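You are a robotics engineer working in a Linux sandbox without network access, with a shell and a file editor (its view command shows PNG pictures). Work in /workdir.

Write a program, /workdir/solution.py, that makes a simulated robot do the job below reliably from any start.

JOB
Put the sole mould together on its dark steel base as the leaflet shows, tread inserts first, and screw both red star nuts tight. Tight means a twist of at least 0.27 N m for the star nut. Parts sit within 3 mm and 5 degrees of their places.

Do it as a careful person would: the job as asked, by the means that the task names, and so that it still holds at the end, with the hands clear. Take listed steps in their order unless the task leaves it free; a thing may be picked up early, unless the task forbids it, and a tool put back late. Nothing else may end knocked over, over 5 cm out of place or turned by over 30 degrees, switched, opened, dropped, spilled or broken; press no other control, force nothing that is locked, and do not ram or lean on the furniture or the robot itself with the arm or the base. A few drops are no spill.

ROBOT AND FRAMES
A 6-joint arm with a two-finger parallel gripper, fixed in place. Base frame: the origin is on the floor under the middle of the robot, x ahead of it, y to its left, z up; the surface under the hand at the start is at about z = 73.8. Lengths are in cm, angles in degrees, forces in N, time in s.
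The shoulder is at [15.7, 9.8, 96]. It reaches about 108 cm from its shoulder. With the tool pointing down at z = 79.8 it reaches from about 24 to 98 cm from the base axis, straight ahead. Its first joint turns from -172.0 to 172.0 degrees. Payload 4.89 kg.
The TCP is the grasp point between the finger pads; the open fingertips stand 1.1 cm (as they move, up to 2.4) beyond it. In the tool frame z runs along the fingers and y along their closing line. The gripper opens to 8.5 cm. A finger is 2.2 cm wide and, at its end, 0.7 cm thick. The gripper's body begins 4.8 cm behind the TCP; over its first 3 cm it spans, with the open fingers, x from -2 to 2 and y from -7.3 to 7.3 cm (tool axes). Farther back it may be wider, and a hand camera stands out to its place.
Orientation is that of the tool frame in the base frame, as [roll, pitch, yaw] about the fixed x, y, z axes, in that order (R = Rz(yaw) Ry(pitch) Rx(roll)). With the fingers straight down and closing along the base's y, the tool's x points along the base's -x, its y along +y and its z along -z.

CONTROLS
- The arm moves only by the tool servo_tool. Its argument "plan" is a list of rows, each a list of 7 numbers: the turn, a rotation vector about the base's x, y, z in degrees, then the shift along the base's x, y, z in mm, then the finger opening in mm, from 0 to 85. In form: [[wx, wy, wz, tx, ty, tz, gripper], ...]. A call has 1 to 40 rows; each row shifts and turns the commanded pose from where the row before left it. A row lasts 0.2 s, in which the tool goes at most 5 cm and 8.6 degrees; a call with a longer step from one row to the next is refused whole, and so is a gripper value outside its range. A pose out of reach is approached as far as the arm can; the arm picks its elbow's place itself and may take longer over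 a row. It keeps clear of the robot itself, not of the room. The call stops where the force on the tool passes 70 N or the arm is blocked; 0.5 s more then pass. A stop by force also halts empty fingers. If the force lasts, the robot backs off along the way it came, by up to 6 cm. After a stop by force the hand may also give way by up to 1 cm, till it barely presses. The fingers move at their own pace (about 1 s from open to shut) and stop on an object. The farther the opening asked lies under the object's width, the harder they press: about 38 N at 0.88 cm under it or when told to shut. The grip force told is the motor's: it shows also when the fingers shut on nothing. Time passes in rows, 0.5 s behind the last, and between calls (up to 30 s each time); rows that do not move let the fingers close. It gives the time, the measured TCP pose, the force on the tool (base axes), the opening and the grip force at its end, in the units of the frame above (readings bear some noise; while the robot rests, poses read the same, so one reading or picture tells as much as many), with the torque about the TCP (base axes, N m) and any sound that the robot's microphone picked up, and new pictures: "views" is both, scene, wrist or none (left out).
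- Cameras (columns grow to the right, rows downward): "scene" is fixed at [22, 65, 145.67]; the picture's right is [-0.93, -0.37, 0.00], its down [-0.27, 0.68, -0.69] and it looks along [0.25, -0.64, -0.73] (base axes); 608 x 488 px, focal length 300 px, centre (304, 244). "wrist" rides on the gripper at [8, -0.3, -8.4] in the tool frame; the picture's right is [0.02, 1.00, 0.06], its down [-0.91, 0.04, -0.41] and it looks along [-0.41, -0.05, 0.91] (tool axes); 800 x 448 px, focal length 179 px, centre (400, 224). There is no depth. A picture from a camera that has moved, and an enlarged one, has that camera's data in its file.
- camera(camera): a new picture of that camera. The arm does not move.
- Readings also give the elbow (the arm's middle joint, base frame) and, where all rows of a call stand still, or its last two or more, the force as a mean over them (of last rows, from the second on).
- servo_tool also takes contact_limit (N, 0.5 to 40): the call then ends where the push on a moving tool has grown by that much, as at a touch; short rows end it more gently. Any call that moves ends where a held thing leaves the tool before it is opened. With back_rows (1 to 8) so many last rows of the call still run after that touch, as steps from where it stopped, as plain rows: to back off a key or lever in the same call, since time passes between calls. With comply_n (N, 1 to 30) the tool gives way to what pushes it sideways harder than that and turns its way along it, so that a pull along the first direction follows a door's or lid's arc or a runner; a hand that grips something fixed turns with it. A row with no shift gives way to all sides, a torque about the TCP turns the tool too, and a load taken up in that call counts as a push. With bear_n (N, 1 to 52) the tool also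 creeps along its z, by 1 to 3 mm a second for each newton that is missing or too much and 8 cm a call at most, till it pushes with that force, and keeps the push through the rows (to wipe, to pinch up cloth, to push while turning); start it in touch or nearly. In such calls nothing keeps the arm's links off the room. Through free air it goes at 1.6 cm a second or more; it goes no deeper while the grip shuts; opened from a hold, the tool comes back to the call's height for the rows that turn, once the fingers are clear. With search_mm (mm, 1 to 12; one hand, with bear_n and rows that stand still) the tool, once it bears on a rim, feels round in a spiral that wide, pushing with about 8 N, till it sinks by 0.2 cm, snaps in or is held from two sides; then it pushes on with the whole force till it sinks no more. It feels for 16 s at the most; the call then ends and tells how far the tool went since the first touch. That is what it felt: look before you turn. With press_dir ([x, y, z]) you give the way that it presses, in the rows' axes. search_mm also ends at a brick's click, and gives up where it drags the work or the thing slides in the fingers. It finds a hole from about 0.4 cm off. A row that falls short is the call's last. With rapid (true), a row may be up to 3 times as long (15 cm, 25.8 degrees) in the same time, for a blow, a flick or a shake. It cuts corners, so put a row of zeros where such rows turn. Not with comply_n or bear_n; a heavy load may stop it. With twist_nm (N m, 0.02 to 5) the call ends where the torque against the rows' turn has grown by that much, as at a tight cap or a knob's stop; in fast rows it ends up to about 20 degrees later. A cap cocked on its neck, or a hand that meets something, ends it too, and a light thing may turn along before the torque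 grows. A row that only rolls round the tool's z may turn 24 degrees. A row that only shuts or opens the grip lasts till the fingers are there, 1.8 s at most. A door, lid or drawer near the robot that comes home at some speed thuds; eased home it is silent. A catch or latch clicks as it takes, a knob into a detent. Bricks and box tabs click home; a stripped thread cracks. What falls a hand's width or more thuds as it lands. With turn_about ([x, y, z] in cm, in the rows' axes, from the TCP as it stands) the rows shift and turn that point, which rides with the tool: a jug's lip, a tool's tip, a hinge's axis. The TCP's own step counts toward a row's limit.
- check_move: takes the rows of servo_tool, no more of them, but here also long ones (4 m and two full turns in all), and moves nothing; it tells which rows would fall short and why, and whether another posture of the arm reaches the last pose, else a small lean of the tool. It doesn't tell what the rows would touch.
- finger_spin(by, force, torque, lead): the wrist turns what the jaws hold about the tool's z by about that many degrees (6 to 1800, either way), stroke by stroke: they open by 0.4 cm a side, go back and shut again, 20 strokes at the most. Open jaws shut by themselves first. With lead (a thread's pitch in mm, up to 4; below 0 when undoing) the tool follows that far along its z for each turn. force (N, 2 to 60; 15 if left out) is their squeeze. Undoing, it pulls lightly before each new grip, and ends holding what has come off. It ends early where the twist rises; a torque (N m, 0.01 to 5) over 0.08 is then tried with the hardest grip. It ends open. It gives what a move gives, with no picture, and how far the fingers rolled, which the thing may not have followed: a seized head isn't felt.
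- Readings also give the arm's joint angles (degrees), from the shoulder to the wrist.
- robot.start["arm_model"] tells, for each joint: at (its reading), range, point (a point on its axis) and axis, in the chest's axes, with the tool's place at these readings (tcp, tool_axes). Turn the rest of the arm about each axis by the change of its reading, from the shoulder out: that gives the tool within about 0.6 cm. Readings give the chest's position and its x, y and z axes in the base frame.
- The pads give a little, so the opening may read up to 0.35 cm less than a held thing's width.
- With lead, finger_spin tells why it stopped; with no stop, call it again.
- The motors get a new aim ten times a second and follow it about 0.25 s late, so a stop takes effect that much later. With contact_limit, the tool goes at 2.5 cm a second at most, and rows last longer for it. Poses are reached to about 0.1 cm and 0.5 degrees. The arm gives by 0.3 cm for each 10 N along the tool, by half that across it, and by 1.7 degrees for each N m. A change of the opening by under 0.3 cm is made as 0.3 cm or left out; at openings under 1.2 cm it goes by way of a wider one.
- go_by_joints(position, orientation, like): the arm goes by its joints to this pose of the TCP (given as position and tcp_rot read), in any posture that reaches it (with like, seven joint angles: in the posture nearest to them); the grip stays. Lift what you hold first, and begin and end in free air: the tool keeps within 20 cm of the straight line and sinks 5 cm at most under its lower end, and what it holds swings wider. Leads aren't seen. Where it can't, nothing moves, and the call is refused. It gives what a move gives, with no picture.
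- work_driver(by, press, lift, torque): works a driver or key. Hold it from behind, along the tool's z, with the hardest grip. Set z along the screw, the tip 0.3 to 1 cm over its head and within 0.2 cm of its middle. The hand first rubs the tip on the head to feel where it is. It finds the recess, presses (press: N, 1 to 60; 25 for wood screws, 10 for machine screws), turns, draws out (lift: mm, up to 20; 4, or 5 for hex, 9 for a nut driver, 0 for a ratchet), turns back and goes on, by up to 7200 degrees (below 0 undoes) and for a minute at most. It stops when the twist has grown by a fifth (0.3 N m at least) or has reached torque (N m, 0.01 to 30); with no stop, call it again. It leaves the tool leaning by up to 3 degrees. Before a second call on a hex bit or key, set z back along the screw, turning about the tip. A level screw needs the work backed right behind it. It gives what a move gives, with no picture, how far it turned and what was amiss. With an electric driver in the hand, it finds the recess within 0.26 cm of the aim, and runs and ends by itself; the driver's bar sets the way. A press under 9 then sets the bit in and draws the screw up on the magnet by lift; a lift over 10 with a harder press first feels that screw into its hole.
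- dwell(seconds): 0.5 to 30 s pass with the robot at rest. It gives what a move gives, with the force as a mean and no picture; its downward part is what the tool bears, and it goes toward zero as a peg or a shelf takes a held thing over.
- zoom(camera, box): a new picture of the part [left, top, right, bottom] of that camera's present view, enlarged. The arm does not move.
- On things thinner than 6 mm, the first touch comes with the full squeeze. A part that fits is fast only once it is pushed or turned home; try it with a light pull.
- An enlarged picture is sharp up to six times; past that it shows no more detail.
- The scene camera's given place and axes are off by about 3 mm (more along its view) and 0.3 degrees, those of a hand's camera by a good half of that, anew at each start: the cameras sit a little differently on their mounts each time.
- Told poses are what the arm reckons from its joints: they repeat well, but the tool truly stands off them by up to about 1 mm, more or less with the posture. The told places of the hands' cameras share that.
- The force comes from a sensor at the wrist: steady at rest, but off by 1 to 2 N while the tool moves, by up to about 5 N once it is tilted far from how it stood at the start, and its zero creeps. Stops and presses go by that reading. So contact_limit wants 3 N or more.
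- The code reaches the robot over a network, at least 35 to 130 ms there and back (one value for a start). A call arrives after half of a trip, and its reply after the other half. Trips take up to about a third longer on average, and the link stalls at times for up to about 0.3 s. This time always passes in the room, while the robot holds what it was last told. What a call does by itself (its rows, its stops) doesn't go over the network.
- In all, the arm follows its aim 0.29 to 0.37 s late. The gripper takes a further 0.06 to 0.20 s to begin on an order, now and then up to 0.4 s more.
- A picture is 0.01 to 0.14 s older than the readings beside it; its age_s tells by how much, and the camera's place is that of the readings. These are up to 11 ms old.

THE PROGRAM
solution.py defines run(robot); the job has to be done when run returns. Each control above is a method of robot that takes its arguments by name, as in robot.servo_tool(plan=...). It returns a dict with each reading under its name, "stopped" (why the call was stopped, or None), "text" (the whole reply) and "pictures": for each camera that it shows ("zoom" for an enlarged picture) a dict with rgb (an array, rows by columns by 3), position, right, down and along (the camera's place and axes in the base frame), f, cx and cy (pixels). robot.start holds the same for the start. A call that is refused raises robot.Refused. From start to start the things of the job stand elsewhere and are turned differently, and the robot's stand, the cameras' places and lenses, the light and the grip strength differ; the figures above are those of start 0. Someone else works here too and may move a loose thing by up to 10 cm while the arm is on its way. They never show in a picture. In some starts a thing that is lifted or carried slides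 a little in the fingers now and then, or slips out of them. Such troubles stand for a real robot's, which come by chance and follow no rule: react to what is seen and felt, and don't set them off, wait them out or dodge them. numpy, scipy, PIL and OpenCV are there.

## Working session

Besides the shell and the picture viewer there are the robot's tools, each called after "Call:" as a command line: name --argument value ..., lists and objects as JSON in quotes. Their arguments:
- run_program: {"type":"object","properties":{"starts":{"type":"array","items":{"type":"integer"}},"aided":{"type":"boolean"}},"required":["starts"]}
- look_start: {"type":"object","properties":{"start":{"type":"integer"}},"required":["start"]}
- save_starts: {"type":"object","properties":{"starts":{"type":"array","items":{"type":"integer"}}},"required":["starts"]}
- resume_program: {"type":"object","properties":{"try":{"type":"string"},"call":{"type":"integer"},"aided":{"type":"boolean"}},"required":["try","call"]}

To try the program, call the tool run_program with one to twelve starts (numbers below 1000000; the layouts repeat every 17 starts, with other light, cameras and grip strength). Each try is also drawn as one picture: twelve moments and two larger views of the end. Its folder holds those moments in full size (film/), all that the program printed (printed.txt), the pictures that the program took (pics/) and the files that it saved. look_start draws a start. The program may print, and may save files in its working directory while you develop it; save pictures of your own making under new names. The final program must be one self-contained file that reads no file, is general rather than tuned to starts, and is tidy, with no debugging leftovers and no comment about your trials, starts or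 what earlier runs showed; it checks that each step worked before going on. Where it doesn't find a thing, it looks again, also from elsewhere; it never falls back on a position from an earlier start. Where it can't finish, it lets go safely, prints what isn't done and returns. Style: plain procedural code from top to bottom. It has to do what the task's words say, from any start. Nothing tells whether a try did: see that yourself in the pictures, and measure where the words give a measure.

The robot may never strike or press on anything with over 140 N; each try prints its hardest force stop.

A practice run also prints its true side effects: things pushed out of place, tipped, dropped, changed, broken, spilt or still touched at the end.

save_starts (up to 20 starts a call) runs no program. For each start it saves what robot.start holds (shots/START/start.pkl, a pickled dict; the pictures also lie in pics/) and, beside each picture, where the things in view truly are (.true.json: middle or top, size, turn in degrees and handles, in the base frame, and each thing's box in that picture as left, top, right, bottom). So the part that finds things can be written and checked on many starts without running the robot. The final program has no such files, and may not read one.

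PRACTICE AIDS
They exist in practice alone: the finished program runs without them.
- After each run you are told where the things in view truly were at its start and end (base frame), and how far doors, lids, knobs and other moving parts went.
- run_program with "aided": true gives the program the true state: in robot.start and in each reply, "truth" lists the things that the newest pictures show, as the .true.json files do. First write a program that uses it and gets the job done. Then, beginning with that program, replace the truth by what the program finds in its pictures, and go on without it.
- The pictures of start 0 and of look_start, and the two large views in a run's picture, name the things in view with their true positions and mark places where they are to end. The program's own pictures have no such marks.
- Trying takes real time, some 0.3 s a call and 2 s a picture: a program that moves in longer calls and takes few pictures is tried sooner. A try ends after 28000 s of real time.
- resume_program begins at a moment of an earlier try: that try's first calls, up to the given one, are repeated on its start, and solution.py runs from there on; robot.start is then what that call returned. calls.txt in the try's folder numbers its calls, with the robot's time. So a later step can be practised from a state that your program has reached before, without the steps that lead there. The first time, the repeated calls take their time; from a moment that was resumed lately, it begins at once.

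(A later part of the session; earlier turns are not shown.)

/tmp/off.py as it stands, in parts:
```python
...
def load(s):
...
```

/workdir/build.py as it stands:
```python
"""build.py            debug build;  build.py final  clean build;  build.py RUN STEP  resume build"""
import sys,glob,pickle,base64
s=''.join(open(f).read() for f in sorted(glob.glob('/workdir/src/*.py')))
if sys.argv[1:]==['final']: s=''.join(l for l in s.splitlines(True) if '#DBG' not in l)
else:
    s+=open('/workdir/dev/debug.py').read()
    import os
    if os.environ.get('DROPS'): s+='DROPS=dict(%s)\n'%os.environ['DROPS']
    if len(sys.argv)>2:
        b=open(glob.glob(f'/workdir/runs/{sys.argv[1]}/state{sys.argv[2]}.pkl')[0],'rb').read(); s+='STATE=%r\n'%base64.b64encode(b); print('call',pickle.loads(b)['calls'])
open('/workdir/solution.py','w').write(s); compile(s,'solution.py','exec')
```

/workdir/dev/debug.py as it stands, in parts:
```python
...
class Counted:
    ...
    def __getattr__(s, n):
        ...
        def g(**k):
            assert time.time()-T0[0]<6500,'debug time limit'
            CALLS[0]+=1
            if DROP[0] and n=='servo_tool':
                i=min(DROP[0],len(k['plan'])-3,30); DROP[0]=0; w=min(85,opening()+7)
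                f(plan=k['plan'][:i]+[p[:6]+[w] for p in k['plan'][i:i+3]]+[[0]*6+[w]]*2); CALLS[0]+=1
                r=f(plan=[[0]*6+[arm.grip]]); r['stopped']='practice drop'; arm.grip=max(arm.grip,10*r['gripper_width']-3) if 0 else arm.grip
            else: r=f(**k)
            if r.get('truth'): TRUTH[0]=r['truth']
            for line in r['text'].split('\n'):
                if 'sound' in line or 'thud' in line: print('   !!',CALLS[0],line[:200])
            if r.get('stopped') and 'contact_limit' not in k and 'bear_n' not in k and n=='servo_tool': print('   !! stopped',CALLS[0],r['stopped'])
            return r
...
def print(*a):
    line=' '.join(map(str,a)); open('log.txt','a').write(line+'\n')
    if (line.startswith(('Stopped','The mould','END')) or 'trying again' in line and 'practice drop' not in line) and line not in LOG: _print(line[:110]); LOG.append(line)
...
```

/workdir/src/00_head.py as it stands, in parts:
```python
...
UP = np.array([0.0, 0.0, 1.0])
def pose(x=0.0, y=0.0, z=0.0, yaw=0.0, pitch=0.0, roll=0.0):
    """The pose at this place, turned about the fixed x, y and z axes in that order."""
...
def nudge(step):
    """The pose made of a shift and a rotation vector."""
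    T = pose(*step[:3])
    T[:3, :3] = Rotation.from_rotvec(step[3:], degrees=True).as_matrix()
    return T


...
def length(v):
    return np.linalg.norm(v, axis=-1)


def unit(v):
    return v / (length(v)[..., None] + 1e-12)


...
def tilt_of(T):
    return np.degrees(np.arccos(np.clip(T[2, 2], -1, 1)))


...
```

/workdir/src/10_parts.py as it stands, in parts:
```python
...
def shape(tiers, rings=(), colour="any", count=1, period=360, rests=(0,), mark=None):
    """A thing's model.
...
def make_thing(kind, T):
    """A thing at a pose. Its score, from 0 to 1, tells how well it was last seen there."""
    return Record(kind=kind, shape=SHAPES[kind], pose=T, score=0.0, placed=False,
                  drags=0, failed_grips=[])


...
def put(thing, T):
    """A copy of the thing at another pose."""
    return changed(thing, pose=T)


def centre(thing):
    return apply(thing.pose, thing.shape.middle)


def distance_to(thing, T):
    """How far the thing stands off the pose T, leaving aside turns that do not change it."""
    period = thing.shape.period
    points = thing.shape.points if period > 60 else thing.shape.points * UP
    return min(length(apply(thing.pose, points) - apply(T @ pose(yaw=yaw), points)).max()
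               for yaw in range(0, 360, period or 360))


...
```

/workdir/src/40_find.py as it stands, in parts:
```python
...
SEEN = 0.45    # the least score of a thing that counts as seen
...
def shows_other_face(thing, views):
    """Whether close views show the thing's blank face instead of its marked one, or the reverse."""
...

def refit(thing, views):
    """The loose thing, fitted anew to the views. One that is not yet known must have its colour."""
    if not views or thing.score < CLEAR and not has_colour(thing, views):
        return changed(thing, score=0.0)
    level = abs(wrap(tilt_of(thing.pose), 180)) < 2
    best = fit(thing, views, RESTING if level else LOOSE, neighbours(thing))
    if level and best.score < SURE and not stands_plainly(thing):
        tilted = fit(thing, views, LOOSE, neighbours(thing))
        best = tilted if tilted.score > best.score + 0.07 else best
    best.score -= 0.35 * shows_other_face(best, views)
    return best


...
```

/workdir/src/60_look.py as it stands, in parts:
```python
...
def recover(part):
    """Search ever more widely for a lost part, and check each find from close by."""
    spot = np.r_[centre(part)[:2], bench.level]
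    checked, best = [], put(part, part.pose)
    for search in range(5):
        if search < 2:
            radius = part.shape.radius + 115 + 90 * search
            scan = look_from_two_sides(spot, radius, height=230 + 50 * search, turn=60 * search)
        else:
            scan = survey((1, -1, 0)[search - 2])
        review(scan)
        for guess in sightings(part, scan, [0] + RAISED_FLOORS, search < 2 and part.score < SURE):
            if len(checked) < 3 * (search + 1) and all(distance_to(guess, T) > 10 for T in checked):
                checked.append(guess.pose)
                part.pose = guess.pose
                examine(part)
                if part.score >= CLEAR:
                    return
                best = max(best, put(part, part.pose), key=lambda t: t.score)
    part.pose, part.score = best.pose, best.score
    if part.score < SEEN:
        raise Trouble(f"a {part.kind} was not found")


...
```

View /workdir/runs/033_start76/film.png

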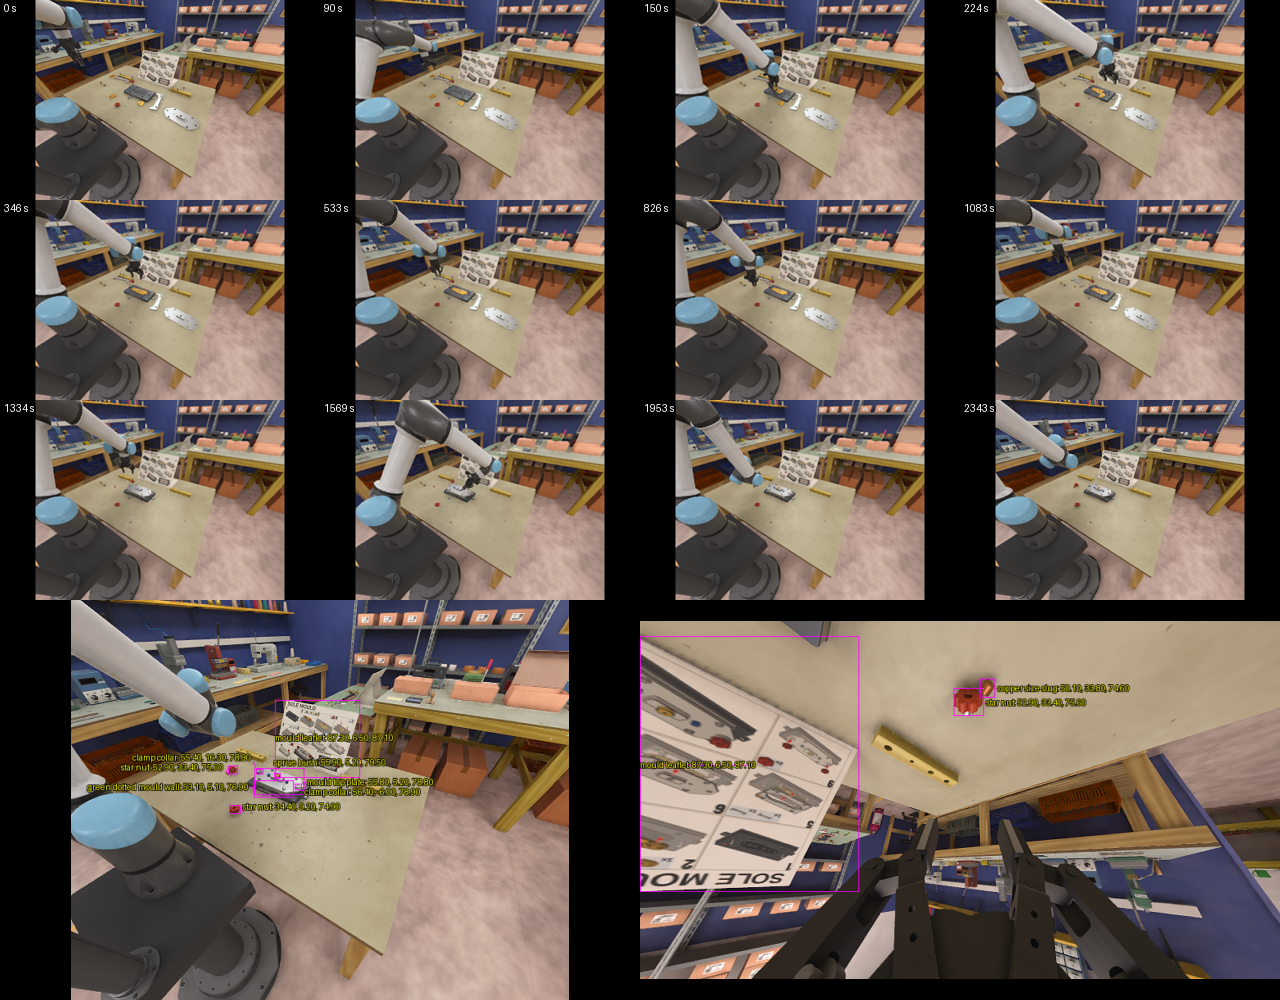

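```bash
cd /workdir && awk '/^== step 14/,/^== step 15/' runs/033_start73/log.txt | grep -vE 'examine \[\([3-6][0-9],|r 44$' | cut -c1-210 | head -70
```

```text
== step 14 calls 574 real 1217 cpu 327 MB 270
  scan c578 [449.43 -89.24] r 129
  scan c586 [449.43 -89.24] r 219
  examine [(77, 97, 69.6), (75, 78, 61.5), (74, 98, 59.5)]
collar t 1226.7 calls 590 at [581.75 -44.88 814.16] tilt 97 cost 19.9 pick [564.57 -45.6  825.58  -8.36 -44.64   9.12] gaps 6 6 put [672.17  57.2  796.25  -2.44  52.3    0.  ] depth 18
  close look 0.25 [0. 0. 0.] [0. 0. 0.]
collar: it is no longer where it was; trying again
  scan c598 [581.75 -44.88] r 129
  examine [(80, 82, 29.8), (67, 77, 40.9), (66, 88, 24.1)]
collar t 1259.7 calls 602 at [589.99 -82.44 774.5 ] tilt 82 cost 10.8 pick [586.13 -82.28 798.41  -2.45 -10.    -0.  ] gaps 3 6 put [ 543.3  -288.59  768.34  -44.7    -1.69    0.66] depth 0
  close look 0.24 [0. 0. 0.] [0. 0. 0.]
collar: it is no longer where it was; trying again
  scan c610 [589.99 -82.44] r 129
  scan c626 [589.99 -82.44] r 219
  scan c659 [660.   0.] r 460
  scan c692 [660.   0.] r 460
  scan c725 [660.   0.] r 460
collar t 1586.5 calls 733 at [656.64  78.14 767.93] tilt 91 cost 18.7 pick [655.18  90.47 790.03  84.73  -0.    -6.67] gaps 3 6 put [597.51 211.82 766.12   8.1    1.23  -0.  ] depth 0
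  close look 0.54 [-1.3  -0.36 -0.43] [ 1.38 -0.37  2.48]
  at pick [0.25 0.52 0.44] [-0.   -0.03 -0.33] [0.0, 0.6, -0.1]
  gripped 18.3 of 27.9 0.0 [0.2, 0.2, 0.0]
collar: the fingers did not close on it; trying again
  scan c747 [655.35  77.77] r 129
  examine []
  scan c763 [655.35  77.77] r 219
  scan c796 [660.   0.] r 460
  scan c829 [660.   0.] r 460
  scan c862 [660.   0.] r 460
collar: there is no room to grip it; trying again
  scan c882 [864.97 -93.43] r 129
  scan c898 [864.97 -93.43] r 219
  scan c931 [660.   0.] r 460
  scan c964 [660.   0.] r 460
  scan c985 [660.   0.] r 460
collar t 2243.1 calls 993 at [877.29 221.92 735.11] tilt 0 cost 13.9 pick [873.71 222.87 757.52 -14.78 -30.     0.  ] gaps 6 6 put [654.91  57.93 803.11  -2.44 -30.    -0.  ] depth 18
  close look 0.99 [-0.57  0.05  0.11] [-0.   -0.   -0.03]
  at pick [-0.15 -0.03 -0.34] [-0.25  0.07  0.23] [0.2, 0.1, 1.3]
  gripped 26.1 of 27.9 56.9 [0.2, -0.2, 1.2]
  lifted 26.1 [0.8, -0.3, 0.6] [0.03, 0.15, -0.02]
  hold 1.0 [ 0.   -0.03 -0.3 ] [-0.02  0.11  0.01] 26.1
  over [654.98  57.96] [-0.38  0.14 19.99] [-0.33 -0.08 -0.05] drop 2.5 [0.4, 0.2, 1.4] 2274.2
  down [655.   58.2] 0.2 [0.3, 0.0, 1.4] [-0.02, 0.16, 0.0] None 2276.9
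  after 0.93 [0.5  0.23 0.  ] [ 0.   -0.   -0.08]
  examine [(98, 0, 46.4), (98, 0, 46.4), (94, 0, 48.2)]
  scan c1025 [ 867.36 -215.04] r 129
  scan c1041 [ 867.36 -215.04] r 219
  scan c1074 [660.   0.] r 460
  scan c1103 [660.   0.] r 460
  scan c1128 [660.   0.] r 460
== step 15 calls 1152 real 2738 cpu 1155 MB 281
```

```bash
cd /workdir && awk '/^== step 14/{exit} {print}' runs/033_start73/log.txt | grep -E '^[a-z]|DROP|!!|set down' | cut -c1-200; python - <<'E'
import glob,pickle,re
fs=sorted(glob.glob('/workdir/runs/033_start73/statec*.pkl'),key=lambda f:int(re.findall(r'c(\d+)\.pkl',f)[0]))
for f in fs:
    d=pickle.load(open(f,'rb'))
    if d['calls']>600: break
    print(d['calls'],[(t['centre']) for t in d['truth'] or [] if 'collar' in t['name']],[round(float(t['score']),2) for t in d['things'] if t['kind']=='collar'])
E
```

```text
base 0.7655677655677655 [653.88 -53.12 754.2 ] -92.43795412056048 [-1.04  0.99  0.3 ] [-0.01  0.09 -0.08]
world 20 leaflet 0.98 missing [] odd [] min score 0.79
waist insert t 51.5 calls 35 at [454.99 106.51 735.05] tilt 0 cost 7.9 pick [448.7  100.57 752.25  41.78  -0.     0.  ] gaps 6 6 put [652.56 -50.06 775.91 -92.44   0.     0.  ] depth 8
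heel insert t 117.8 calls 58 at [492.07 439.14 734.71] tilt 0 cost 4.8 pick [489.5  436.8  753.19  43.74  -0.     0.  ] gaps 6 6 put [655.72  -5.16 777.28  87.56   0.     0.  ] depth 8
   DROP 11 of 18
   !! stopped 70 practice drop
  set down False 33.3 [621.6  83.6 829.1] 141.1 70
heel insert: the arm was stopped on its way: practice drop; trying again
heel insert t 159.6 calls 81 at [593.42 144.21 734.82] tilt 0 cost 5.3 pick [592.61 140.83 753.3   77.83  -0.     0.  ] gaps 6 6 put [655.72  -5.16 777.28  87.56   0.     0.  ] depth 8
drag toe insert t 197.9 calls 107 [698.21 105.91 734.82] [698.21 105.91 762.87   0.    -0.     0.  ] [ 0. 70.  0.]
toe insert t 252.1 calls 124 at [699.22 173.81 735.  ] tilt 0 cost 8.0 pick [704.82 177.91 750.9   31.15   0.     0.  ] gaps 6 3 put [ 652.4  -101.1   774.71   87.56   -0.      0.  ] depth 8
size slug t 288.5 calls 148 at [692.21 429.89 736.7 ] tilt 0 cost 5.2 pick [692.21 429.89 759.47  30.21  -0.     0.  ] gaps 6 6 put [653.71 -57.12 783.47 -17.44  -0.     0.  ] depth 9
   DROP 15 of 19
   !! stopped 159 practice drop
  set down False 6.8999999999999995 [652.7 -57.4 835.9] 312.7 159
size slug: the arm was stopped on its way: practice drop; trying again
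size slug t 330.1 calls 170 at [658.73  18.52 769.57] tilt 0 cost 5.1 pick [658.73  18.52 792.34 -14.89   0.    -0.  ] gaps 6 6 put [653.71 -57.12 783.47 -17.44   0.     0.  ] depth 9
guide pin t 362.9 calls 194 at [813.29 286.15 760.72] tilt 0 cost 2.2 pick [813.29 286.15 788.27  12.55   0.     0.  ] gaps 6 6 put [700.82  14.94 790.01 -17.44   0.    -0.  ] depth 18
   DROP 4 of 12
   !! stopped 204 practice drop
  set down False 1.2 [746.3 122.7 826.7] 382.4 204
guide pin: the arm was stopped on its way: practice drop; trying again
guide pin t 410.2 calls 215 at [769.38 155.93 736.46] tilt 90 cost 17.3 pick [ 764.    132.66  757.88 -103.     37.      0.  ] gaps 6 6 put [679.86  10.59 786.35  11.74 -52.96   0.  ] depth 18
guide pin t 455.4 calls 235 at [ 838.6  -305.52  761.29] tilt 0 cost 2.2 pick [ 838.6  -305.51  788.84  -32.39   -0.     -0.  ] gaps 6 6 put [ 694.86 -124.93  790.    -17.44    0.      0.01] depth 18
guide pin t 486.7 calls 255 at [814.79 335.68 760.71] tilt 0 cost 2.2 pick [814.79 335.68 788.26  12.57  -0.     0.  ] gaps 6 6 put [612.9   18.69 790.   -17.44   0.    -0.  ] depth 18
guide pin t 518.9 calls 274 at [ 836.47 -355.34  761.29] tilt 0 cost 2.2 pick [ 836.47 -355.34  788.83  -32.38   -0.     -0.  ] gaps 6 6 put [ 606.94 -121.19  790.    -32.44    0.      0.01] depth 18
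orange wall t 556.7 calls 298 at [515.24 227.81 737.63] tilt 0 cost 6.6 pick [502.65 229.17 758.47   4.85   0.     0.  ] gaps 6 3 put [693.94 -39.82 782.04 -92.44   0.01  -0.  ] depth 32
   DROP 8 of 16
   !! stopped 309 practice drop
  set down False 22.799999999999997 [635.5  43.2 834.3] 577.2 309
orange wall: the arm was stopped on its way: practice drop; trying again
orange wall t 622.0 calls 320 at [612.39 104.46 756.98] tilt 12 cost 8.5 pick [607.74 126.49 775.16 -68.33  -0.    -4.35] gaps 6 6 put [694.18 -34.08 783.59 -92.44  11.26   0.  ] depth 32
green wall t 665.8 calls 345 at [ 726.89 -418.01  737.07] tilt 0 cost 6.4 pick [ 728.99 -422.55  758.18   59.87   -0.      0.  ] gaps 6 6 put [613.1  -47.38 782.31 -92.44   0.    -0.01] depth 32
top plate t 733.9 calls 373 at [ 519.86 -488.19  733.92] tilt 0 cost 3.2 pick [ 519.86 -488.2   762.15  -93.01   -0.      0.  ] gaps 6 6 put [653.88 -53.12 800.43 -92.44  -0.01  -0.  ] depth 26
   DROP 14 of 18
   !! stopped 383 practice drop
  set down False 17.7 [653.9 -53.1 842.6] 756.7 383
top plate: the arm was stopped on its way: practice drop; trying again
top plate t 868.3 calls 406 at [ 444.09 -166.61  734.24] tilt 0 cost 3.2 pick [ 444.09 -166.62  762.47  -72.19   -0.      0.  ] gaps 6 6 put [653.88 -53.12 800.43 -92.44  -0.01  -0.  ] depth 26
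vent pin t 916.1 calls 433 at [ 512.94 -353.01  737.42] tilt 90 cost 21.6 pick [ 506.71 -367.85  754.93 -112.78   53.     -0.  ] gaps 6 6 put [647.96  14.22 798.41 -62.14 -36.63   0.  ] depth 8
   DROP 17 of 17
   !! stopped 444 practice drop
  set down False 4.8 [647.2  14.5 823.2] 947.0 444
vent pin: the arm was stopped on its way: practice drop; trying again
vent pin t 978.0 calls 455 at [653.04  -2.2  782.93] tilt 91 cost 16.4 pick [645.99  -0.66 802.67 -46.06  -0.    -0.  ] gaps 3 6 put [589.08 186.17 757.22   6.02  29.55   1.13] depth 0
vent pin t 1023.0 calls 479 at [588.99 190.84 737.96] tilt 90 cost 21.9 pick [587.29 206.84 755.47  96.07  53.     0.  ] gaps 6 6 put [647.76  14.18 798.35 -61.5  -36.83   0.  ] depth 8
vent pin t 1070.7 calls 507 at [719.67 460.65 744.2 ] tilt 0 cost 3.6 pick [719.67 460.65 762.5   30.04  -0.     0.  ] gaps 6 6 put [ 651.67 -105.08  800.5   -77.44    0.      0.  ] depth 8
sprue bush t 1108.5 calls 531 at [802.27 -69.32 756.47] tilt 0 cost 3.1 pick [802.27 -69.32 774.97 -15.22  -0.    -0.  ] gaps 6 6 put [653.88 -53.12 816.2  -17.44  -0.     0.  ] depth 21
   DROP 7 of 8
   !! stopped 542 practice drop
  set down False 13.5 [653.  -53.1 851.3] 1129.7 542
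sprue bush: the arm was stopped on its way: practice drop; trying again
sprue bush t 1147.6 calls 553 at [652.67 -52.73 810.13] tilt 0 cost 3.1 pick [652.67 -52.73 828.63 -17.49  -0.    -0.  ] gaps 6 6 put [653.88 -53.12 816.2  -17.44   0.    -0.  ] depth 21
35 [[87.7, 22.2, 73.5], [44.9, -9.0, 73.5]] []
58 [[87.7, 22.2, 73.5], [44.9, -9.0, 73.5]] [1.0, 0.99]
77 [[87.7, 22.2, 73.5], [44.9, -9.0, 73.5]] [1.0, 0.99]
81 [[87.7, 22.2, 73.5], [44.9, -9.0, 73.5]] [1.0, 0.99]
107 [[87.7, 22.2, 73.5], [44.9, -9.0, 73.5]] [1.0, 0.99]
120 [[87.7, 22.2, 73.5], [44.9, -9.0, 73.5]] [1.0, 0.99]
124 [[87.7, 22.2, 73.5], [44.9, -9.0, 73.5]] [1.0, 0.99]
148 [[87.7, 22.2, 73.5], [44.9, -9.0, 73.5]] [1.0, 0.99]
166 [[87.7, 22.2, 73.5], [44.9, -9.0, 73.5]] [1.0, 0.99]
170 [[87.7, 22.2, 73.5], [44.9, -9.0, 73.5]] [1.0, 0.99]
194 [[87.7, 22.2, 73.5], [44.9, -9.0, 73.5]] [1.0, 0.99]
211 [[87.7, 22.2, 73.5], [44.9, -9.0, 73.5]] [1.0, 0.99]
215 [[87.7, 22.2, 73.5], [44.9, -9.0, 73.5]] [1.0, 0.99]
298 [[87.7, 22.2, 73.5], [44.9, -9.0, 73.5]] [1.0, 0.99]
316 [[87.7, 22.2, 73.5], [44.9, -9.0, 73.5]] [1.0, 0.99]
320 [[87.7, 22.2, 73.5], [44.9, -9.0, 73.5]] [1.0, 0.99]
345 [[87.7, 22.2, 73.5], [44.9, -9.0, 73.5]] [1.0, 0.99]
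369 [[87.7, 22.2, 73.5], [44.9, -9.0, 73.5]] [1.0, 0.99]
373 [[87.7, 22.2, 73.5], [44.9, -9.0, 73.5]] [1.0, 0.99]
390 [[87.7, 22.2, 73.5], [47.1, -29.1, -0.5]] [1.0, 0.99]
394 [[87.7, 22.2, 73.5], [47.1, -29.1, -0.5]] [1.0, 1.0]
398 [[87.7, 22.2, 73.5], [47.1, -29.1, -0.5]] [1.0, 1.0]
402 [[87.7, 22.2, 73.5], [47.1, -29.1, -0.5]] [1.0, 1.0]
406 [[87.7, 22.2, 73.5], [47.1, -29.1, -0.5]] [0.08, 1.0]
429 [[87.7, 22.2, 73.5], [47.1, -29.1, -0.5]] [0.08, 1.0]
433 [[87.7, 22.2, 73.5], [47.1, -29.1, -0.5]] [0.08, 1.0]
451 [[87.7, 22.2, 73.5], [47.1, -29.1, -0.5]] [0.08, 1.0]
455 [[87.7, 22.2, 73.5], [47.1, -29.1, -0.5]] [0.08, 1.0]
479 [[87.7, 22.2, 73.5], [47.1, -29.1, -0.5]] [0.08, 1.0]
503 [[87.7, 22.2, 73.5], [47.1, -29.1, -0.5]] [0.08, 1.0]
507 [[87.7, 22.2, 73.5], [47.1, -29.1, -0.5]] [0.08, 1.0]
531 [[87.7, 22.2, 73.5], [47.1, -29.1, -0.5]] [0.08, 1.0]
549 [[87.7, 22.2, 73.5], [47.1, -29.1, -0.5]] [0.08, 1.0]
553 [[87.7, 22.2, 73.5], [47.1, -29.1, -0.5]] [0.08, 1.0]
574 [[87.7, 22.2, 73.5], [47.1, -29.1, -0.5]] [0.08, 1.0]
578 [[87.7, 22.2, 73.5], [47.1, -29.1, -0.5]] [0.08, 1.0]
582 [[87.7, 22.2, 73.5], [47.1, -29.1, -0.5]] [0.08, 1.0]
586 [[87.7, 22.2, 73.5], [47.1, -29.1, -0.5]] [0.6, 1.0]
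590 [[87.7, 22.2, 73.5], [47.1, -29.1, -0.5]] [0.54, 1.0]
598 [[87.7, 22.2, 73.5], [47.1, -29.1, -0.5]] [0.25, 1.0]
```

```bash
cd /workdir && python - <<'E'
def rep(f,a,b):
    s=open(f).read(); assert s.count(a)==1,(f,a,s.count(a)); open(f,'w').write(s.replace(a,b))
if 'def settled' not in open('src/40_find.py').read():
    rep('src/40_find.py','''def refit(thing, views):''','''def settled(thing):
    """The thing turned to lie exactly on its side or on its back, if it very nearly does."""
    middle, axis = centre(thing), unit(np.cross(UP, thing.pose[:3, 2]))
    for rest in filter(None, thing.shape.rests):
        turn = nudge(np.r_[middle, (abs(rest) - tilt_of(thing.pose)) * axis]) @ pose(*-middle)
        if length(axis) > 0.5 and distance_to(thing, turn @ thing.pose) < 1.2:
            return put(thing, turn @ thing.pose)
    return thing


def refit(thing, views):''')
    rep('src/40_find.py','''    best.score -= 0.35 * shows_other_face(best, views)
    return best
''','''    best.score -= 0.35 * shows_other_face(best, views)
    return settled(best)
''')
    rep('src/10_parts.py','drags=0, failed_grips=[])','drags=0, failed_grips=[], failed_searches=0)')
    rep('src/60_look.py','''    part.pose, part.score = best.pose, best.score
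    if part.score < SEEN:
''','''    part.pose, part.score = best.pose, best.score
    part.failed_searches += 1
    if part.score < SEEN or part.failed_searches > 3:
''')
E
grep -n "drags" dev/off.py dev/debug.py; cat dev/t24.py; sed -n 40,80p dev/off.py
```

```text
dev/off.py:51:    mk=lambda d: Record(**{'drags':0,'failed_grips':[],**d},shape=SHAPES[d['kind']]); bench.level=st['level']; bench.base,bench.leaflet,*bench.things=map(mk,st['things'])
dev/debug.py:43:    mk=lambda d: Record(**{'drags':0,'failed_grips':[],**d},shape=SHAPES[d['kind']])
from off import *
def show(way): 
    print(way and ('cost %.1f'%way.cost,coordinates(way.pick),round(way.width),way.gap,coordinates(way.goal@inverse(way.hold)),way.target.how.depth))
ims=[]
for a in sys.argv[1:]:
    run,c,kind=a.split(':'); kind=[k for k in SEATS if kind in k][0]
    sc=getscan(run,int(c)); P=min([t for t in bench.things if t.kind==kind and not t.placed],key=lambda t:length(centre(t)[:2]-(sc.low+sc.high)/2)); t0=time.time()
    F=sightings(P,sc,[0]+RAISED_FLOORS,True); print(a,round(time.time()-t0),[(round(float(f.score),2),round(tilt_of(f.pose)),round(floor_of(f))) for f in F[:1]+[f for f in F if distance_to(f,F[0].pose)>5][:3]])
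    P.pose,P.score=F[0].pose,F[0].score; ims+=[crop(v,F[:1],centre(P),int(v.f/length(lens(v)[:3,3]-centre(P))*(2.4*P.shape.radius+50))) for v in sc.views]
    seat=[S for S in seats_of(kind) if not placed_at(kind,S)][0]; t0=time.time(); show(first_plan(P,seat)); print('  plan s',round(time.time()-t0),[(t.kind,centre(t).round().tolist()) for t in neighbours(P) if not t.placed])
save('t',tile(ims,4))
    th,L=pickle.load(open('/workdir/dev/world%s.pkl'%'ab'[s>8],'rb'))[s]; bench.leaflet=make_thing('leaflet',L)
    bench.things=[changed(make_thing(k,p),score=sc) for k,p,sc in th]
    return [mask_leaflet(v) for v in V['survey']]
def crop(v,things,p,n,out=400):
    u=project(v,np.array([p],float))[0]; k=out/n
    w=Record(**vars(v)); M=np.array([[k,0,out/2-k*u[0]],[0,k,out/2-k*u[1]]]); w.rgb=cv2.warpAffine(v.rgb,M,(out,out),flags=cv2.INTER_CUBIC); w.free=cv2.warpAffine(v.free,M,(out,out)); w.f=v.f*k; w.centre=v.centre*k+M[:,2]
    return draw(w,things)
def unpack(d):
    d=dict(d); d['rgb']=cv2.imdecode(d['rgb'],1); d['free']=cv2.imdecode(d['free'],0); return Record(**d)
def state(run,step):
    st=pickle.load(open(f'/workdir/runs/{run}/state{step}.pkl','rb')); vars(eye).update(st['eye']); arm.aim,arm.grip=st['arm']; arm.at=arm.aim.copy(); arm.reply={'gripper_width':arm.grip/10}
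    mk=lambda d: Record(**{'drags':0,'failed_grips':[],**d},shape=SHAPES[d['kind']]); bench.level=st['level']; bench.base,bench.leaflet,*bench.things=map(mk,st['things'])
def getshot(run,n):
    d=pickle.load(open(glob.glob(f'/workdir/runs/{run}/d{n:03d}*.pkl')[0],'rb')); return unpack(d['view']),[make_thing(k,p) for k,p in d['things']],d
def surveyed(run,i=0):
    fs=sorted(glob.glob(f'/workdir/runs/{run}/survey*.pkl'),key=lambda f:int(f.split('survey')[-1][:-4]))
    return [unpack(d) for d in pickle.load(open(fs[i],'rb'))]
def hsv(t,v):
    P=face_points(t); P=P[in_view(v,P)]; c=sample(v.rgb,project(v,P)); return np.median(cv2.cvtColor(c.astype(np.float32),cv2.COLOR_RGB2HSV)[:,0],0)
def getscan(run,c):
    state(run,'c%d'%c); d=pickle.load(open(f'/workdir/runs/{run}/statec{c}.pkl','rb')); return Record(views=[unpack(v) for v in d['views']],low=d['low'],high=d['high'],truth=d['truth'])
```

```bash
cd /workdir && grep -n -A9 'def settled' src/40_find.py && grep -n failed_searches src/*.py && sed -i "s/{'drags':0,'failed_grips':\[\],\*\*d}/{'drags':0,'failed_grips':[],'failed_searches':0,**d}/" dev/off.py dev/debug.py && cd dev && timeout 550 python t24.py 033_start74:171:slug 033_start74:216:slug 033_start76:179:slug 033_start76:199:slug 033_start76:361:slug 033_start74:151:slug
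```

```text
142:def settled(thing):
143-    """The thing turned to lie exactly on its side or on its back, if it very nearly does."""
144-    middle, axis = centre(thing), unit(np.cross(UP, thing.pose[:3, 2]))
145-    for rest in filter(None, thing.shape.rests):
146-        turn = nudge(np.r_[middle, (abs(rest) - tilt_of(thing.pose)) * axis]) @ pose(*-middle)
147-        if length(axis) > 0.5 and distance_to(thing, turn @ thing.pose) < 1.2:
148-            return put(thing, turn @ thing.pose)
149-    return thing
150-
151-
src/10_parts.py:125:                  drags=0, failed_grips=[], failed_searches=0)
src/60_look.py:136:    part.failed_searches += 1
src/60_look.py:137:    if part.score < SEEN or part.failed_searches > 3:
033_start74:171:slug 0 [(0.86, 90, -1), (0.78, 90, -1), (0.49, 0, 0), (0.37, 90, -1)]
('cost 19.5', array([484.3 , 340.81, 776.78,  25.14, -37.  ,  -0.  ]), 16, 6, array([515.49, 354.26, 771.02,  24.24,  53.  ,   0.  ]), 0)
  plan s 4 []
033_start74:216:slug 0 [(0.82, 90, 1), (0.5, 0, 0), (0.44, 0, 0), (0.35, 90, 1)]
('cost 19.5', array([483.02, 340.1 , 777.93,  24.2 , -37.  ,   0.  ]), 16, 6, array([515.41, 354.44, 771.02,  24.8 ,  53.  ,   0.  ]), 0)
  plan s 3 []
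033_start76:179:slug 5 [(0.84, 90, 24), (0.78, 90, 24), (0.78, 90, 24), (0.78, 90, 24)]
('cost 13.1', array([596.01,  25.32, 796.76, -62.54,  -0.  ,   0.  ]), 13, 6, array([506.51, 329.23, 773.02, -37.53,   1.  ,  -0.  ]), 0)
  plan s 5 [('base', [558.0, 52.0, 750.0])]
033_start76:199:slug 0 [(0.82, 90, 0), (0.33, 0, 0), (0.32, 0, 0), (0.31, 90, -1)]
('cost 19.7', array([492.07, 323.19, 765.63,  21.17, -37.  ,  -0.  ]), 16, 6, array([518.31, 345.11, 759.69,  52.03,  53.  ,  -0.  ]), 0)
  plan s 3 []
033_start76:361:slug 4 [(0.86, 90, 0), (0.82, 90, 0), (0.8, 90, 0), (0.8, 90, 0)]
('cost 19.7', array([491.72, 323.38, 765.67,  22.55, -37.  ,   0.  ]), 16, 6, array([517.98, 345.36, 759.69,  53.23,  53.  ,   0.  ]), 0)
  plan s 3 []
033_start74:151:slug 0 [(0.91, 180, 0), (0.65, 0, 0), (0.64, 0, 0), (0.44, 0, 0)]
('cost 20.0', array([682.5 , 257.69, 776.82, -29.81, -37.  ,   0.  ]), 16, 6, array([516.55, 354.83, 770.87,  24.45,  53.  ,  -0.  ]), 0)
  plan s 5 []
```

```bash
cd /workdir && sed -i 's/if length(axis) > 0.5 and distance_to/if distance_to/' src/40_find.py && sed -i 's/T0\[0\]<6500/T0[0]<3200/' dev/debug.py && DROPS="wall=.15,plate=.15,pin=.25,bush=.5,collar=.4,nut=.6,insert=.25,slug=1" python build.py && tail -1 solution.py
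```

```text
DROPS=dict(wall=.15,plate=.15,pin=.25,bush=.5,collar=.4,nut=.6,insert=.25,slug=1)
```

Call:
run_program --starts '[74,76,79,80,81,82]' --aided true

```text
start 74: the program ran to its end; ended at 1468 s after 657 calls; force stops 0; side effects: none; picture: runs/034_start74/film.png
truly, at the start (base frame, cm): toe tread insert middle [94.2, -20.9, 75.4], turned -119.0 degrees; waist tread insert middle [84.4, 40.1, 75.4], turned 163.0 degrees; heel tread insert middle [56.8, 39.5, 75.4], turned 174.0 degrees; copper size slug middle [75.1, 27.0, 75.6], turned -155.0 degrees; green dotted mould wall middle [76.5, -30.2, 75.7], turned 80.0 degrees; orange dotted mould wall middle [67.0, 44.3, 75.7], turned -62.0 degrees; mould top plate middle [44.9, -24.8, 76.2], turned 66.0 degrees; guide pin middle [75.7, 47.4, 77.9], turned -177.0 degrees; vent pin middle [56.3, 45.5, 76.0], turned 137.0 degrees; sprue bush middle [57.6, 25.5, 76.6], turned 168.0 degrees; clamp collar middle [78.3, 53.5, 75.4], turned 66.0 degrees; guide pin middle [83.8, -16.3, 77.9], turned -177.0 degrees; guide pin middle [84.1, -21.3, 77.9], turned -177.0 degrees; vent pin middle [70.0, -26.8, 76.0], turned -12.0 degrees; clamp collar middle [55.8, 60.4, 75.4], turned -166.0 degrees; star nut middle [39.0, 17.8, 76.0], turned 58.0 degrees
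truly, at the end (base frame, cm): green dotted mould wall middle [60.3, 7.0, 78.1], turned -87.0 degrees; orange dotted mould wall middle [66.0, 7.4, 78.1], turned -87.0 degrees; mould top plate middle [63.1, 7.2, 80.0], turned 93.0 degrees; guide pin middle [58.5, 14.0, 78.1], turned 168.0 degrees; guide pin middle [67.2, 14.5, 78.1], turned 168.0 degrees; vent pin middle [62.8, 12.4, 79.8], turned 13.0 degrees; sprue bush middle [63.1, 7.3, 80.7], turned 141.0 degrees; clamp collar middle [62.6, 18.3, 80.0], turned 38.0 degrees; guide pin middle [67.9, 0.5, 78.1], turned -162.0 degrees; guide pin middle [59.1, 0.0, 78.1], turned -163.0 degrees; vent pin middle [63.3, 2.1, 79.8], turned -54.0 degrees; clamp collar middle [63.7, -3.9, 80.0], turned -162.0 degrees; star nut middle [63.7, -3.8, 81.5], turned 173.0 degrees; star nut middle [62.6, 18.3, 81.5], turned -62.0 degrees; mould leaflet middle [94.5, 8.8, 88.2], turned -87.0 degrees
The mould is assembled and both star nuts are tight.
END calls 657 real 1000 cpu 108 MB 271

start 76: the program ran to its end; ended at 2481 s after 1078 calls; force stops 0; side effects: none; picture: runs/034_start76/film.png
truly, at the start (base frame, cm): toe tread insert middle [46.7, -4.9, 74.3], turned -5.0 degrees; waist tread insert middle [63.8, 55.0, 74.3], turned -9.0 degrees; heel tread insert middle [39.4, 22.6, 74.3], turned -9.0 degrees; green dotted mould wall middle [55.0, -14.6, 74.5], turned 18.0 degrees; orange dotted mould wall middle [63.7, 38.4, 74.5], turned -84.0 degrees; mould top plate middle [50.2, -38.2, 75.0], turned -94.0 degrees; guide pin middle [68.5, 45.3, 76.7], turned -177.0 degrees; guide pin middle [68.8, 40.3, 76.7], turned -177.0 degrees; sprue bush middle [46.3, 49.4, 75.4], turned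 2.0 degrees; clamp collar middle [46.6, 44.5, 74.3], turned 64.0 degrees; guide pin middle [76.4, -18.4, 76.7], turned -177.0 degrees; guide pin middle [76.7, -23.4, 76.7], turned -177.0 degrees; clamp collar middle [45.9, 8.7, 74.3], turned -22.0 degrees; star nut middle [34.4, 9.2, 74.9], turned -14.0 degrees; star nut middle [67.0, 24.8, 74.9], turned -18.0 degrees
truly, at the end (base frame, cm): green dotted mould wall middle [52.9, 5.1, 76.9], turned -87.0 degrees; orange dotted mould wall middle [58.7, 5.3, 76.9], turned -88.0 degrees; mould top plate middle [55.8, 5.2, 78.8], turned -87.0 degrees; guide pin middle [51.7, -2.0, 76.9], turned 138.0 degrees; guide pin middle [59.9, 12.4, 76.9], turned 168.0 degrees; vent pin middle [55.5, 10.4, 78.6], turned -8.0 degrees; sprue bush middle [55.8, 5.2, 79.5], turned 32.0 degrees; clamp collar middle [56.4, -6.0, 78.9], turned 0.0 degrees; guide pin middle [51.1, 12.0, 76.9], turned -145.0 degrees; guide pin middle [60.6, -1.6, 76.9], turned -142.0 degrees; vent pin middle [56.0, 0.0, 78.6], turned -153.0 degrees; clamp collar middle [55.2, 16.2, 78.8], turned -22.0 degrees; star nut middle [56.3, -5.9, 80.4], turned 102.0 degrees; star nut middle [55.3, 16.3, 80.3], turned 127.0 degrees; mould leaflet middle [87.3, 6.5, 87.1], turned -89.0 degrees
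heel insert: the arm was stopped on its way: stopped in row 5: the held thing left the tool; the commanded pos
toe insert: it could not be lifted; trying again
size slug: it is no longer where it was; trying again
guide pin: there is no room to grip it; trying again
guide pin: the fingers did not close on it; trying again
guide pin: it could not be lifted; trying again
sprue bush: it could not be lifted; trying again
star nut: it could not be lifted; trying again
star nut: the arm was stopped on its way: stopped in row 9: the held thing left the tool; the commanded pose i
star nut: the arm was stopped on its way: stopped in row 6: the held thing left the tool; the commanded pose i
The mould is assembled and both star nuts are tight.
END calls 1078 real 1837 cpu 461 MB 278

start 79: the program ran to its end; ended at 1383 s after 762 calls; force stops 1, the hardest at 70 N; side effects: none; picture: runs/034_start79/film.png
truly, at the start (base frame, cm): toe tread insert middle [43.6, 62.6, 74.5], turned 16.0 degrees; waist tread insert middle [33.8, 57.9, 74.5], turned -131.0 degrees; heel tread insert middle [60.8, 28.7, 74.5], turned 112.0 degrees; copper size slug middle [43.1, 44.3, 74.7], turned 3.0 degrees; green dotted mould wall middle [92.6, -25.4, 74.7], turned 71.0 degrees; orange dotted mould wall middle [38.8, 27.4, 74.7], turned -78.0 degrees; mould top plate middle [41.1, -32.2, 75.2], turned 176.0 degrees; guide pin middle [65.0, 50.3, 76.9], turned -173.0 degrees; guide pin middle [65.5, 45.4, 76.9], turned -173.0 degrees; vent pin middle [48.9, 36.6, 75.0], turned 69.0 degrees; sprue bush middle [66.4, 24.5, 75.6], turned -16.0 degrees; clamp collar middle [53.8, 63.9, 74.5], turned 21.0 degrees; guide pin middle [77.3, -12.7, 76.9], turned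 -173.0 degrees; guide pin middle [77.9, -17.6, 76.9], turned -173.0 degrees; vent pin middle [54.1, -12.5, 75.0], turned -23.0 degrees; clamp collar middle [71.5, -18.9, 74.5], turned 61.0 degrees
truly, at the end (base frame, cm): green dotted mould wall middle [52.3, 9.2, 77.1], turned -83.0 degrees; mould top plate middle [55.1, 9.4, 79.0], turned 97.0 degrees; guide pin middle [50.0, 15.9, 77.1], turned 107.0 degrees; guide pin middle [58.7, 16.8, 77.1], turned 86.0 degrees; vent pin middle [54.5, 14.6, 78.8], turned -31.0 degrees; sprue bush middle [55.1, 9.4, 79.7], turned -51.0 degrees; clamp collar middle [56.5, -1.6, 79.1], turned -46.0 degrees; guide pin middle [60.3, 3.0, 77.1], turned 156.0 degrees; guide pin middle [51.6, 2.0, 77.1], turned -159.0 degrees; vent pin middle [55.7, 4.3, 78.8], turned -42.0 degrees; clamp collar middle [53.9, 20.5, 79.1], turned 136.0 degrees; star nut middle [76.1, 49.0, 75.1], turned -175.0 degrees; star nut middle [20.9, 0.0, 75.9], turned 62.0 degrees
toe insert: the fingers did not close on it; trying again
Stopped: a star nut was not found. Not done: star nut, tightening the nuts.
END calls 762 real 1050 cpu 241 MB 278

start 80: the program ran to its end; ended at 1911 s after 897 calls; force stops 0; side effects: none; picture: runs/034_start80/film.png
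truly, at the start (base frame, cm): toe tread insert middle [79.2, 1.3, 73.5], turned 13.0 degrees; waist tread insert middle [89.3, 39.7, 73.5], turned -156.0 degrees; heel tread insert middle [69.8, 37.7, 73.5], turned -171.0 degrees; copper size slug middle [88.2, -38.2, 73.7], turned -48.0 degrees; green dotted mould wall middle [96.3, 24.1, 73.7], turned -113.0 degrees; orange dotted mould wall middle [66.2, -43.2, 73.7], turned -116.0 degrees; mould top plate middle [48.7, -45.8, 74.2], turned -110.0 degrees; guide pin middle [85.1, 29.3, 75.9], turned 174.0 degrees; guide pin middle [84.5, 24.3, 75.9], turned 174.0 degrees; sprue bush middle [50.3, 9.9, 74.6], turned 108.0 degrees; clamp collar middle [78.7, -13.1, 73.5], turned -16.0 degrees; guide pin middle [83.0, -34.9, 75.9], turned 174.0 degrees; guide pin middle [82.5, -39.8, 75.9], turned 174.0 degrees; vent pin middle [59.7, -28.2, 74.0], turned -121.0 degrees; clamp collar middle [61.2, 15.5, 73.5], turned -179.0 degrees; star nut middle [49.1, -7.8, 74.1], turned 55.0 degrees
truly, at the end (base frame, cm): green dotted mould wall middle [63.4, -8.1, 76.1], turned -96.0 degrees; orange dotted mould wall middle [69.2, -8.7, 76.1], turned -97.0 degrees; mould top plate middle [66.2, -8.5, 78.0], turned -96.0 degrees; guide pin middle [62.7, -1.0, 76.1], turned 142.0 degrees; guide pin middle [71.5, -1.9, 76.1], turned 164.0 degrees; vent pin middle [66.8, -3.2, 77.8], turned 5.0 degrees; sprue bush middle [66.3, -8.4, 78.9], turned 156.0 degrees; clamp collar middle [65.2, -19.4, 78.1], turned -38.0 degrees; guide pin middle [69.9, -15.8, 76.1], turned -77.0 degrees; guide pin middle [61.2, -14.9, 76.1], turned -172.0 degrees; vent pin middle [65.7, -13.6, 77.8], turned 96.0 degrees; star nut middle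 [65.1, -19.4, 79.6], turned 86.0 degrees; star nut middle [67.5, 2.7, 79.6], turned 106.0 degrees; mould leaflet middle [95.9, -9.3, 86.3], turned -97.0 degrees
vent pin: the fingers did not close on it; trying again
The mould is assembled and both star nuts are tight.
END calls 897 real 1418 cpu 200 MB 269

start 81: the program ran to its end; ended at 2069 s after 967 calls; force stops 0; side effects: none; picture: runs/034_start81/film.png
truly, at the start (base frame, cm): toe tread insert middle [38.4, 19.3, 73.6], turned -164.0 degrees; waist tread insert middle [50.6, 38.8, 73.6], turned -1.0 degrees; heel tread insert middle [74.2, -19.4, 73.6], turned 100.0 degrees; copper size slug middle [70.9, -13.2, 73.8], turned 84.0 degrees; green dotted mould wall middle [67.7, -41.1, 73.8], turned 74.0 degrees; orange dotted mould wall middle [56.1, 10.9, 73.8], turned -7.0 degrees; mould top plate middle [48.2, -27.0, 74.3], turned -39.0 degrees; guide pin middle [70.8, 32.7, 76.0], turned -177.0 degrees; guide pin middle [71.0, 27.7, 76.0], turned -177.0 degrees; vent pin middle [60.0, 41.4, 73.8], turned -95.0 degrees; sprue bush middle [50.7, 17.9, 74.7], turned 162.0 degrees; clamp collar middle [82.8, 17.9, 73.6], turned 103.0 degrees; guide pin middle [79.0, -31.0, 76.0], turned -177.0 degrees; guide pin middle [79.3, -36.0, 76.0], turned -177.0 degrees; vent pin middle [66.8, -26.4, 74.1], turned -11.0 degrees; clamp collar middle [65.1, 48.2, 73.6], turned 99.0 degrees
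truly, at the end (base frame, cm): green dotted mould wall middle [55.4, -7.7, 76.2], turned -87.0 degrees; orange dotted mould wall middle [61.1, -7.5, 76.2], turned -87.0 degrees; mould top plate middle [58.2, -7.6, 78.1], turned -87.0 degrees; guide pin middle [53.5, -0.8, 76.2], turned 149.0 degrees; guide pin middle [62.3, -0.3, 76.2], turned 149.0 degrees; vent pin middle [58.5, -12.7, 77.9], turned -132.0 degrees; sprue bush middle [58.2, -7.5, 78.9], turned 112.0 degrees; guide pin middle [54.2, -14.7, 76.2], turned -76.0 degrees; guide pin middle [63.0, -14.3, 76.2], turned -166.0 degrees; vent pin middle [57.9, -2.4, 77.9], turned 80.0 degrees; clamp collar middle [58.8, -18.5, 78.2], turned 85.0 degrees; star nut middle [58.9, -18.6, 79.7], turned -84.0 degrees; star nut middle [57.7, 3.6, 79.7], turned 6.0 degrees; mould leaflet middle [89.7, -5.9, 86.4], turned -87.0 degrees
toe insert: the fingers did not close on it; trying again
size slug: it is no longer where it was; trying again
The mould is assembled and both star nuts are tight.
END calls 967 real 1525 cpu 283 MB 270

start 82: the program ran to its end; ended at 2465 s after 1019 calls; force stops 0; side effects: none; picture: runs/034_start82/film.png
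truly, at the start (base frame, cm): toe tread insert middle [64.9, 42.1, 74.3], turned 88.0 degrees; waist tread insert middle [85.8, 28.3, 74.3], turned -13.0 degrees; heel tread insert middle [72.9, 1.3, 74.3], turned 137.0 degrees; copper size slug middle [43.1, 28.3, 74.5], turned 57.0 degrees; green dotted mould wall middle [41.9, 3.1, 74.6], turned -34.0 degrees; orange dotted mould wall middle [72.7, -43.2, 74.6], turned -111.0 degrees; mould top plate middle [45.5, -20.7, 75.1], turned -4.0 degrees; guide pin middle [73.2, 40.2, 76.8], turned -178.0 degrees; guide pin middle [73.4, 35.2, 76.8], turned -178.0 degrees; vent pin middle [49.5, 8.4, 74.9], turned 81.0 degrees; sprue bush middle [63.9, 36.5, 75.5], turned -3.0 degrees; clamp collar middle [64.6, 21.6, 74.3], turned 46.0 degrees; guide pin middle [80.7, -23.6, 76.8], turned -178.0 degrees; guide pin middle [80.9, -28.6, 76.8], turned -178.0 degrees; vent pin middle [73.4, -4.4, 74.9], turned -128.0 degrees; clamp collar middle [69.4, 10.1, 74.3], turned 22.0 degrees
truly, at the end (base frame, cm): green dotted mould wall middle [57.5, 0.2, 77.0], turned -89.0 degrees; orange dotted mould wall middle [63.1, 0.2, 77.0], turned -88.0 degrees; mould top plate middle [60.2, 0.2, 78.9], turned -88.0 degrees; guide pin middle [55.6, 7.0, 77.0], turned -167.0 degrees; guide pin middle [64.4, 7.3, 77.0], turned -148.0 degrees; vent pin middle [60.0, 5.5, 78.7], turned -57.0 degrees; sprue bush middle [60.2, 0.3, 79.6], turned -28.0 degrees; clamp collar middle [60.7, -10.8, 78.9], turned -6.0 degrees; guide pin middle [56.1, -7.0, 77.0], turned -32.0 degrees; guide pin middle [64.9, -6.7, 77.0], turned 166.0 degrees; vent pin middle [60.4, -4.9, 78.7], turned -79.0 degrees; star nut middle [59.8, 11.3, 80.4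], turned -55.0 degrees; star nut middle [60.7, -10.9, 80.4], turned 109.0 degrees; mould leaflet middle [91.6, 1.4, 87.2], turned -88.0 degrees
waist insert: it is no longer where it was; trying again
heel insert: the fingers did not close on it; trying again
guide pin: the fingers did not close on it; trying again
guide pin: it could not be lifted; trying again
star nut: the arm was stopped on its way: stopped in row 13: the held thing left the tool; the commanded pose 
The mould is assembled and both star nuts are tight.
END calls 1019 real 2031 cpu 628 MB 272
```

```bash
cd /workdir && grep -A60 -m1 '^star nut' runs/034_start79/log.txt | cut -c1-200 | head -34; grep -n -B8 -A3 -iE '70 N|force on|passed' runs/034_start79/log.txt | cut -c1-250 | head -40
```

```text
star nut t 1211.2 calls 677 at [392.97 -47.36 755.62] tilt 0 cost 2.9 pick [392.96 -47.37 772.1  -48.79  -0.     0.  ] gaps 6 6 put [538.8  204.59 826.99   6.5   -0.     0.  ] depth 9
  close look 0.97 [-0.37 -0.36 -0.1 ] [-0.   -0.    0.21]
  at pick [-0.26  0.19  0.3 ] [-0.19  0.37 -0.32] [-0.7, -0.1, -0.5]
  gripped 36.3 of 36.3 28.2 [-0.7, 0.5, -0.4]
  lifted 36.3 [-0.4, -0.6, -1.1] [0.12, -0.06, -0.03]
   DROP 8 of 13
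   !! stopped 687 practice drop
  set down False 26.400000000000002 [524.5 179.4 849.5] 1231.6 687
star nut: the arm was stopped on its way: practice drop; trying again
  scan c694 [524.21 179.4 ] r 135
  scan c698 [524.21 179.4 ] r 225
  scan c719 [660.   0.] r 460
  scan c740 [660.   0.] r 460
  scan c761 [660.   0.] r 460
Traceback (most recent call last):
  File "solution.py", line 1823, in run
    assemble(*LID, "star nut")
    ~~~~~~~~^^^^^^^^^^^^^^^^^^
  File "solution.py", line 1747, in assemble
    install(kind, seat)
    ~~~~~~~^^^^^^^^^^^^
  File "solution.py", line 1915, in install
    try: _install(kind,seat)
         ~~~~~~~~^^^^^^^^^^^
  File "solution.py", line 1709, in install
    part = locate(kind, seat)
  File "solution.py", line 1466, in locate
    recover(part)
    ~~~~~~~^^^^^^
  File "solution.py", line 1452, in recover
    raise Trouble(f"a {part.kind} was not found")
<run_path>.Trouble: a star nut was not found

Stopped: a star nut was not found. Not done: star nut, tightening the nuts.
222-  examine [(100, 0, -0.2), (100, 0, -0.2), (39, 90, 0.5)]
223-vent pin t 797.6 calls 446 at [489.58 365.93 754.29] tilt 0 cost 3.7 pick [489.58 365.93 772.59  30.12  -0.     0.  ] gaps 6 6 put [545.48 145.97 810.8  -68.5    0.     0.  ] depth 8
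224-  close look 0.97 [ 0.08 -0.02  0.05] [ 0.    0.   -0.01]
225-  at pick [ 0.02 -0.11  0.63] [-0.    0.    0.28] [-0.7, -0.3, 0.1]
226-  gripped 14.0 of 13.9 24.4 [-0.8, 0.0, 0.2]
227-  lifted 14.0 [-0.6, -0.3, -1.0] [0.08, -0.1, -0.01]
228-  hold 0.94 [-0.17 -0.08  0.05] [-0.01 -0.97 -0.  ] 14.0
229-  over [545.6 145.9] [ 0.   -0.   10.88] [ 0.07 -0.09 -0.  ] drop 1.5 [0.1, 0.4, -0.4] 820.0
230:  down [545.3 145.9] -0.3 [-0.6, 0.2, 0.0] [0.01, -0.09, -0.01] stopped in row 6: the force on the tool  821.9
231-  after 1.0 [-0.41  0.43 -0.  ] [-0.   -0.   -0.01]
232-  scan c468 [545.07 146.4 ] r 37
233-  examine [(100, 0, 38.0), (100, 0, 38.0), (100, 0, 38.0)]
--
247-  scan c493 [534.66 -51.02] r 37
248-  examine [(82, 90, -0.1), (82, 85, -0.4), (59, 0, -0.2)]
249-vent pin t 885.2 calls 493 at [534.83 -51.9  747.31] tilt 90 cost 13.3 pick [535.06 -59.4  770.11 -88.23  -0.     0.  ] gaps 3 6 put [ 607.17 -165.5   770.24  -30.39   -0.     -0.13] depth 0
250-  close look 0.96 [-0.28 -0.06 -0.19] [ 0.   -0.13 -0.26]
251-  at pick [-0.25  0.21  0.41] [-0.1  -0.1  -0.17] [-0.1, -0.3, 0.8]
252-  gripped 13.6 of 13.9 24.7 [0.0, -0.4, 0.7]
253-  lifted 13.6 [-0.6, -0.1, -0.1] [0.05, -0.1, -0.02]
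254-  hold 0.96 [ 0.19 -0.28  0.23] [0.   1.31 0.01] 13.6
255:  down [ 607.6 -165.2] 0.4 [-0.8, -0.2, 0.3] [0.07, -0.1, -0.01] stopped in row 6: the force on the tool  917.6
256-  after 0.94 [ 1.01  0.68 -0.  ] [0.   0.   0.09]
257-  scan c514 [ 601.68 -161.07] r 37
258-  examine [(84, 90, -0.3), (84, 90, -0.3), (62, 90, -0.3)]
```

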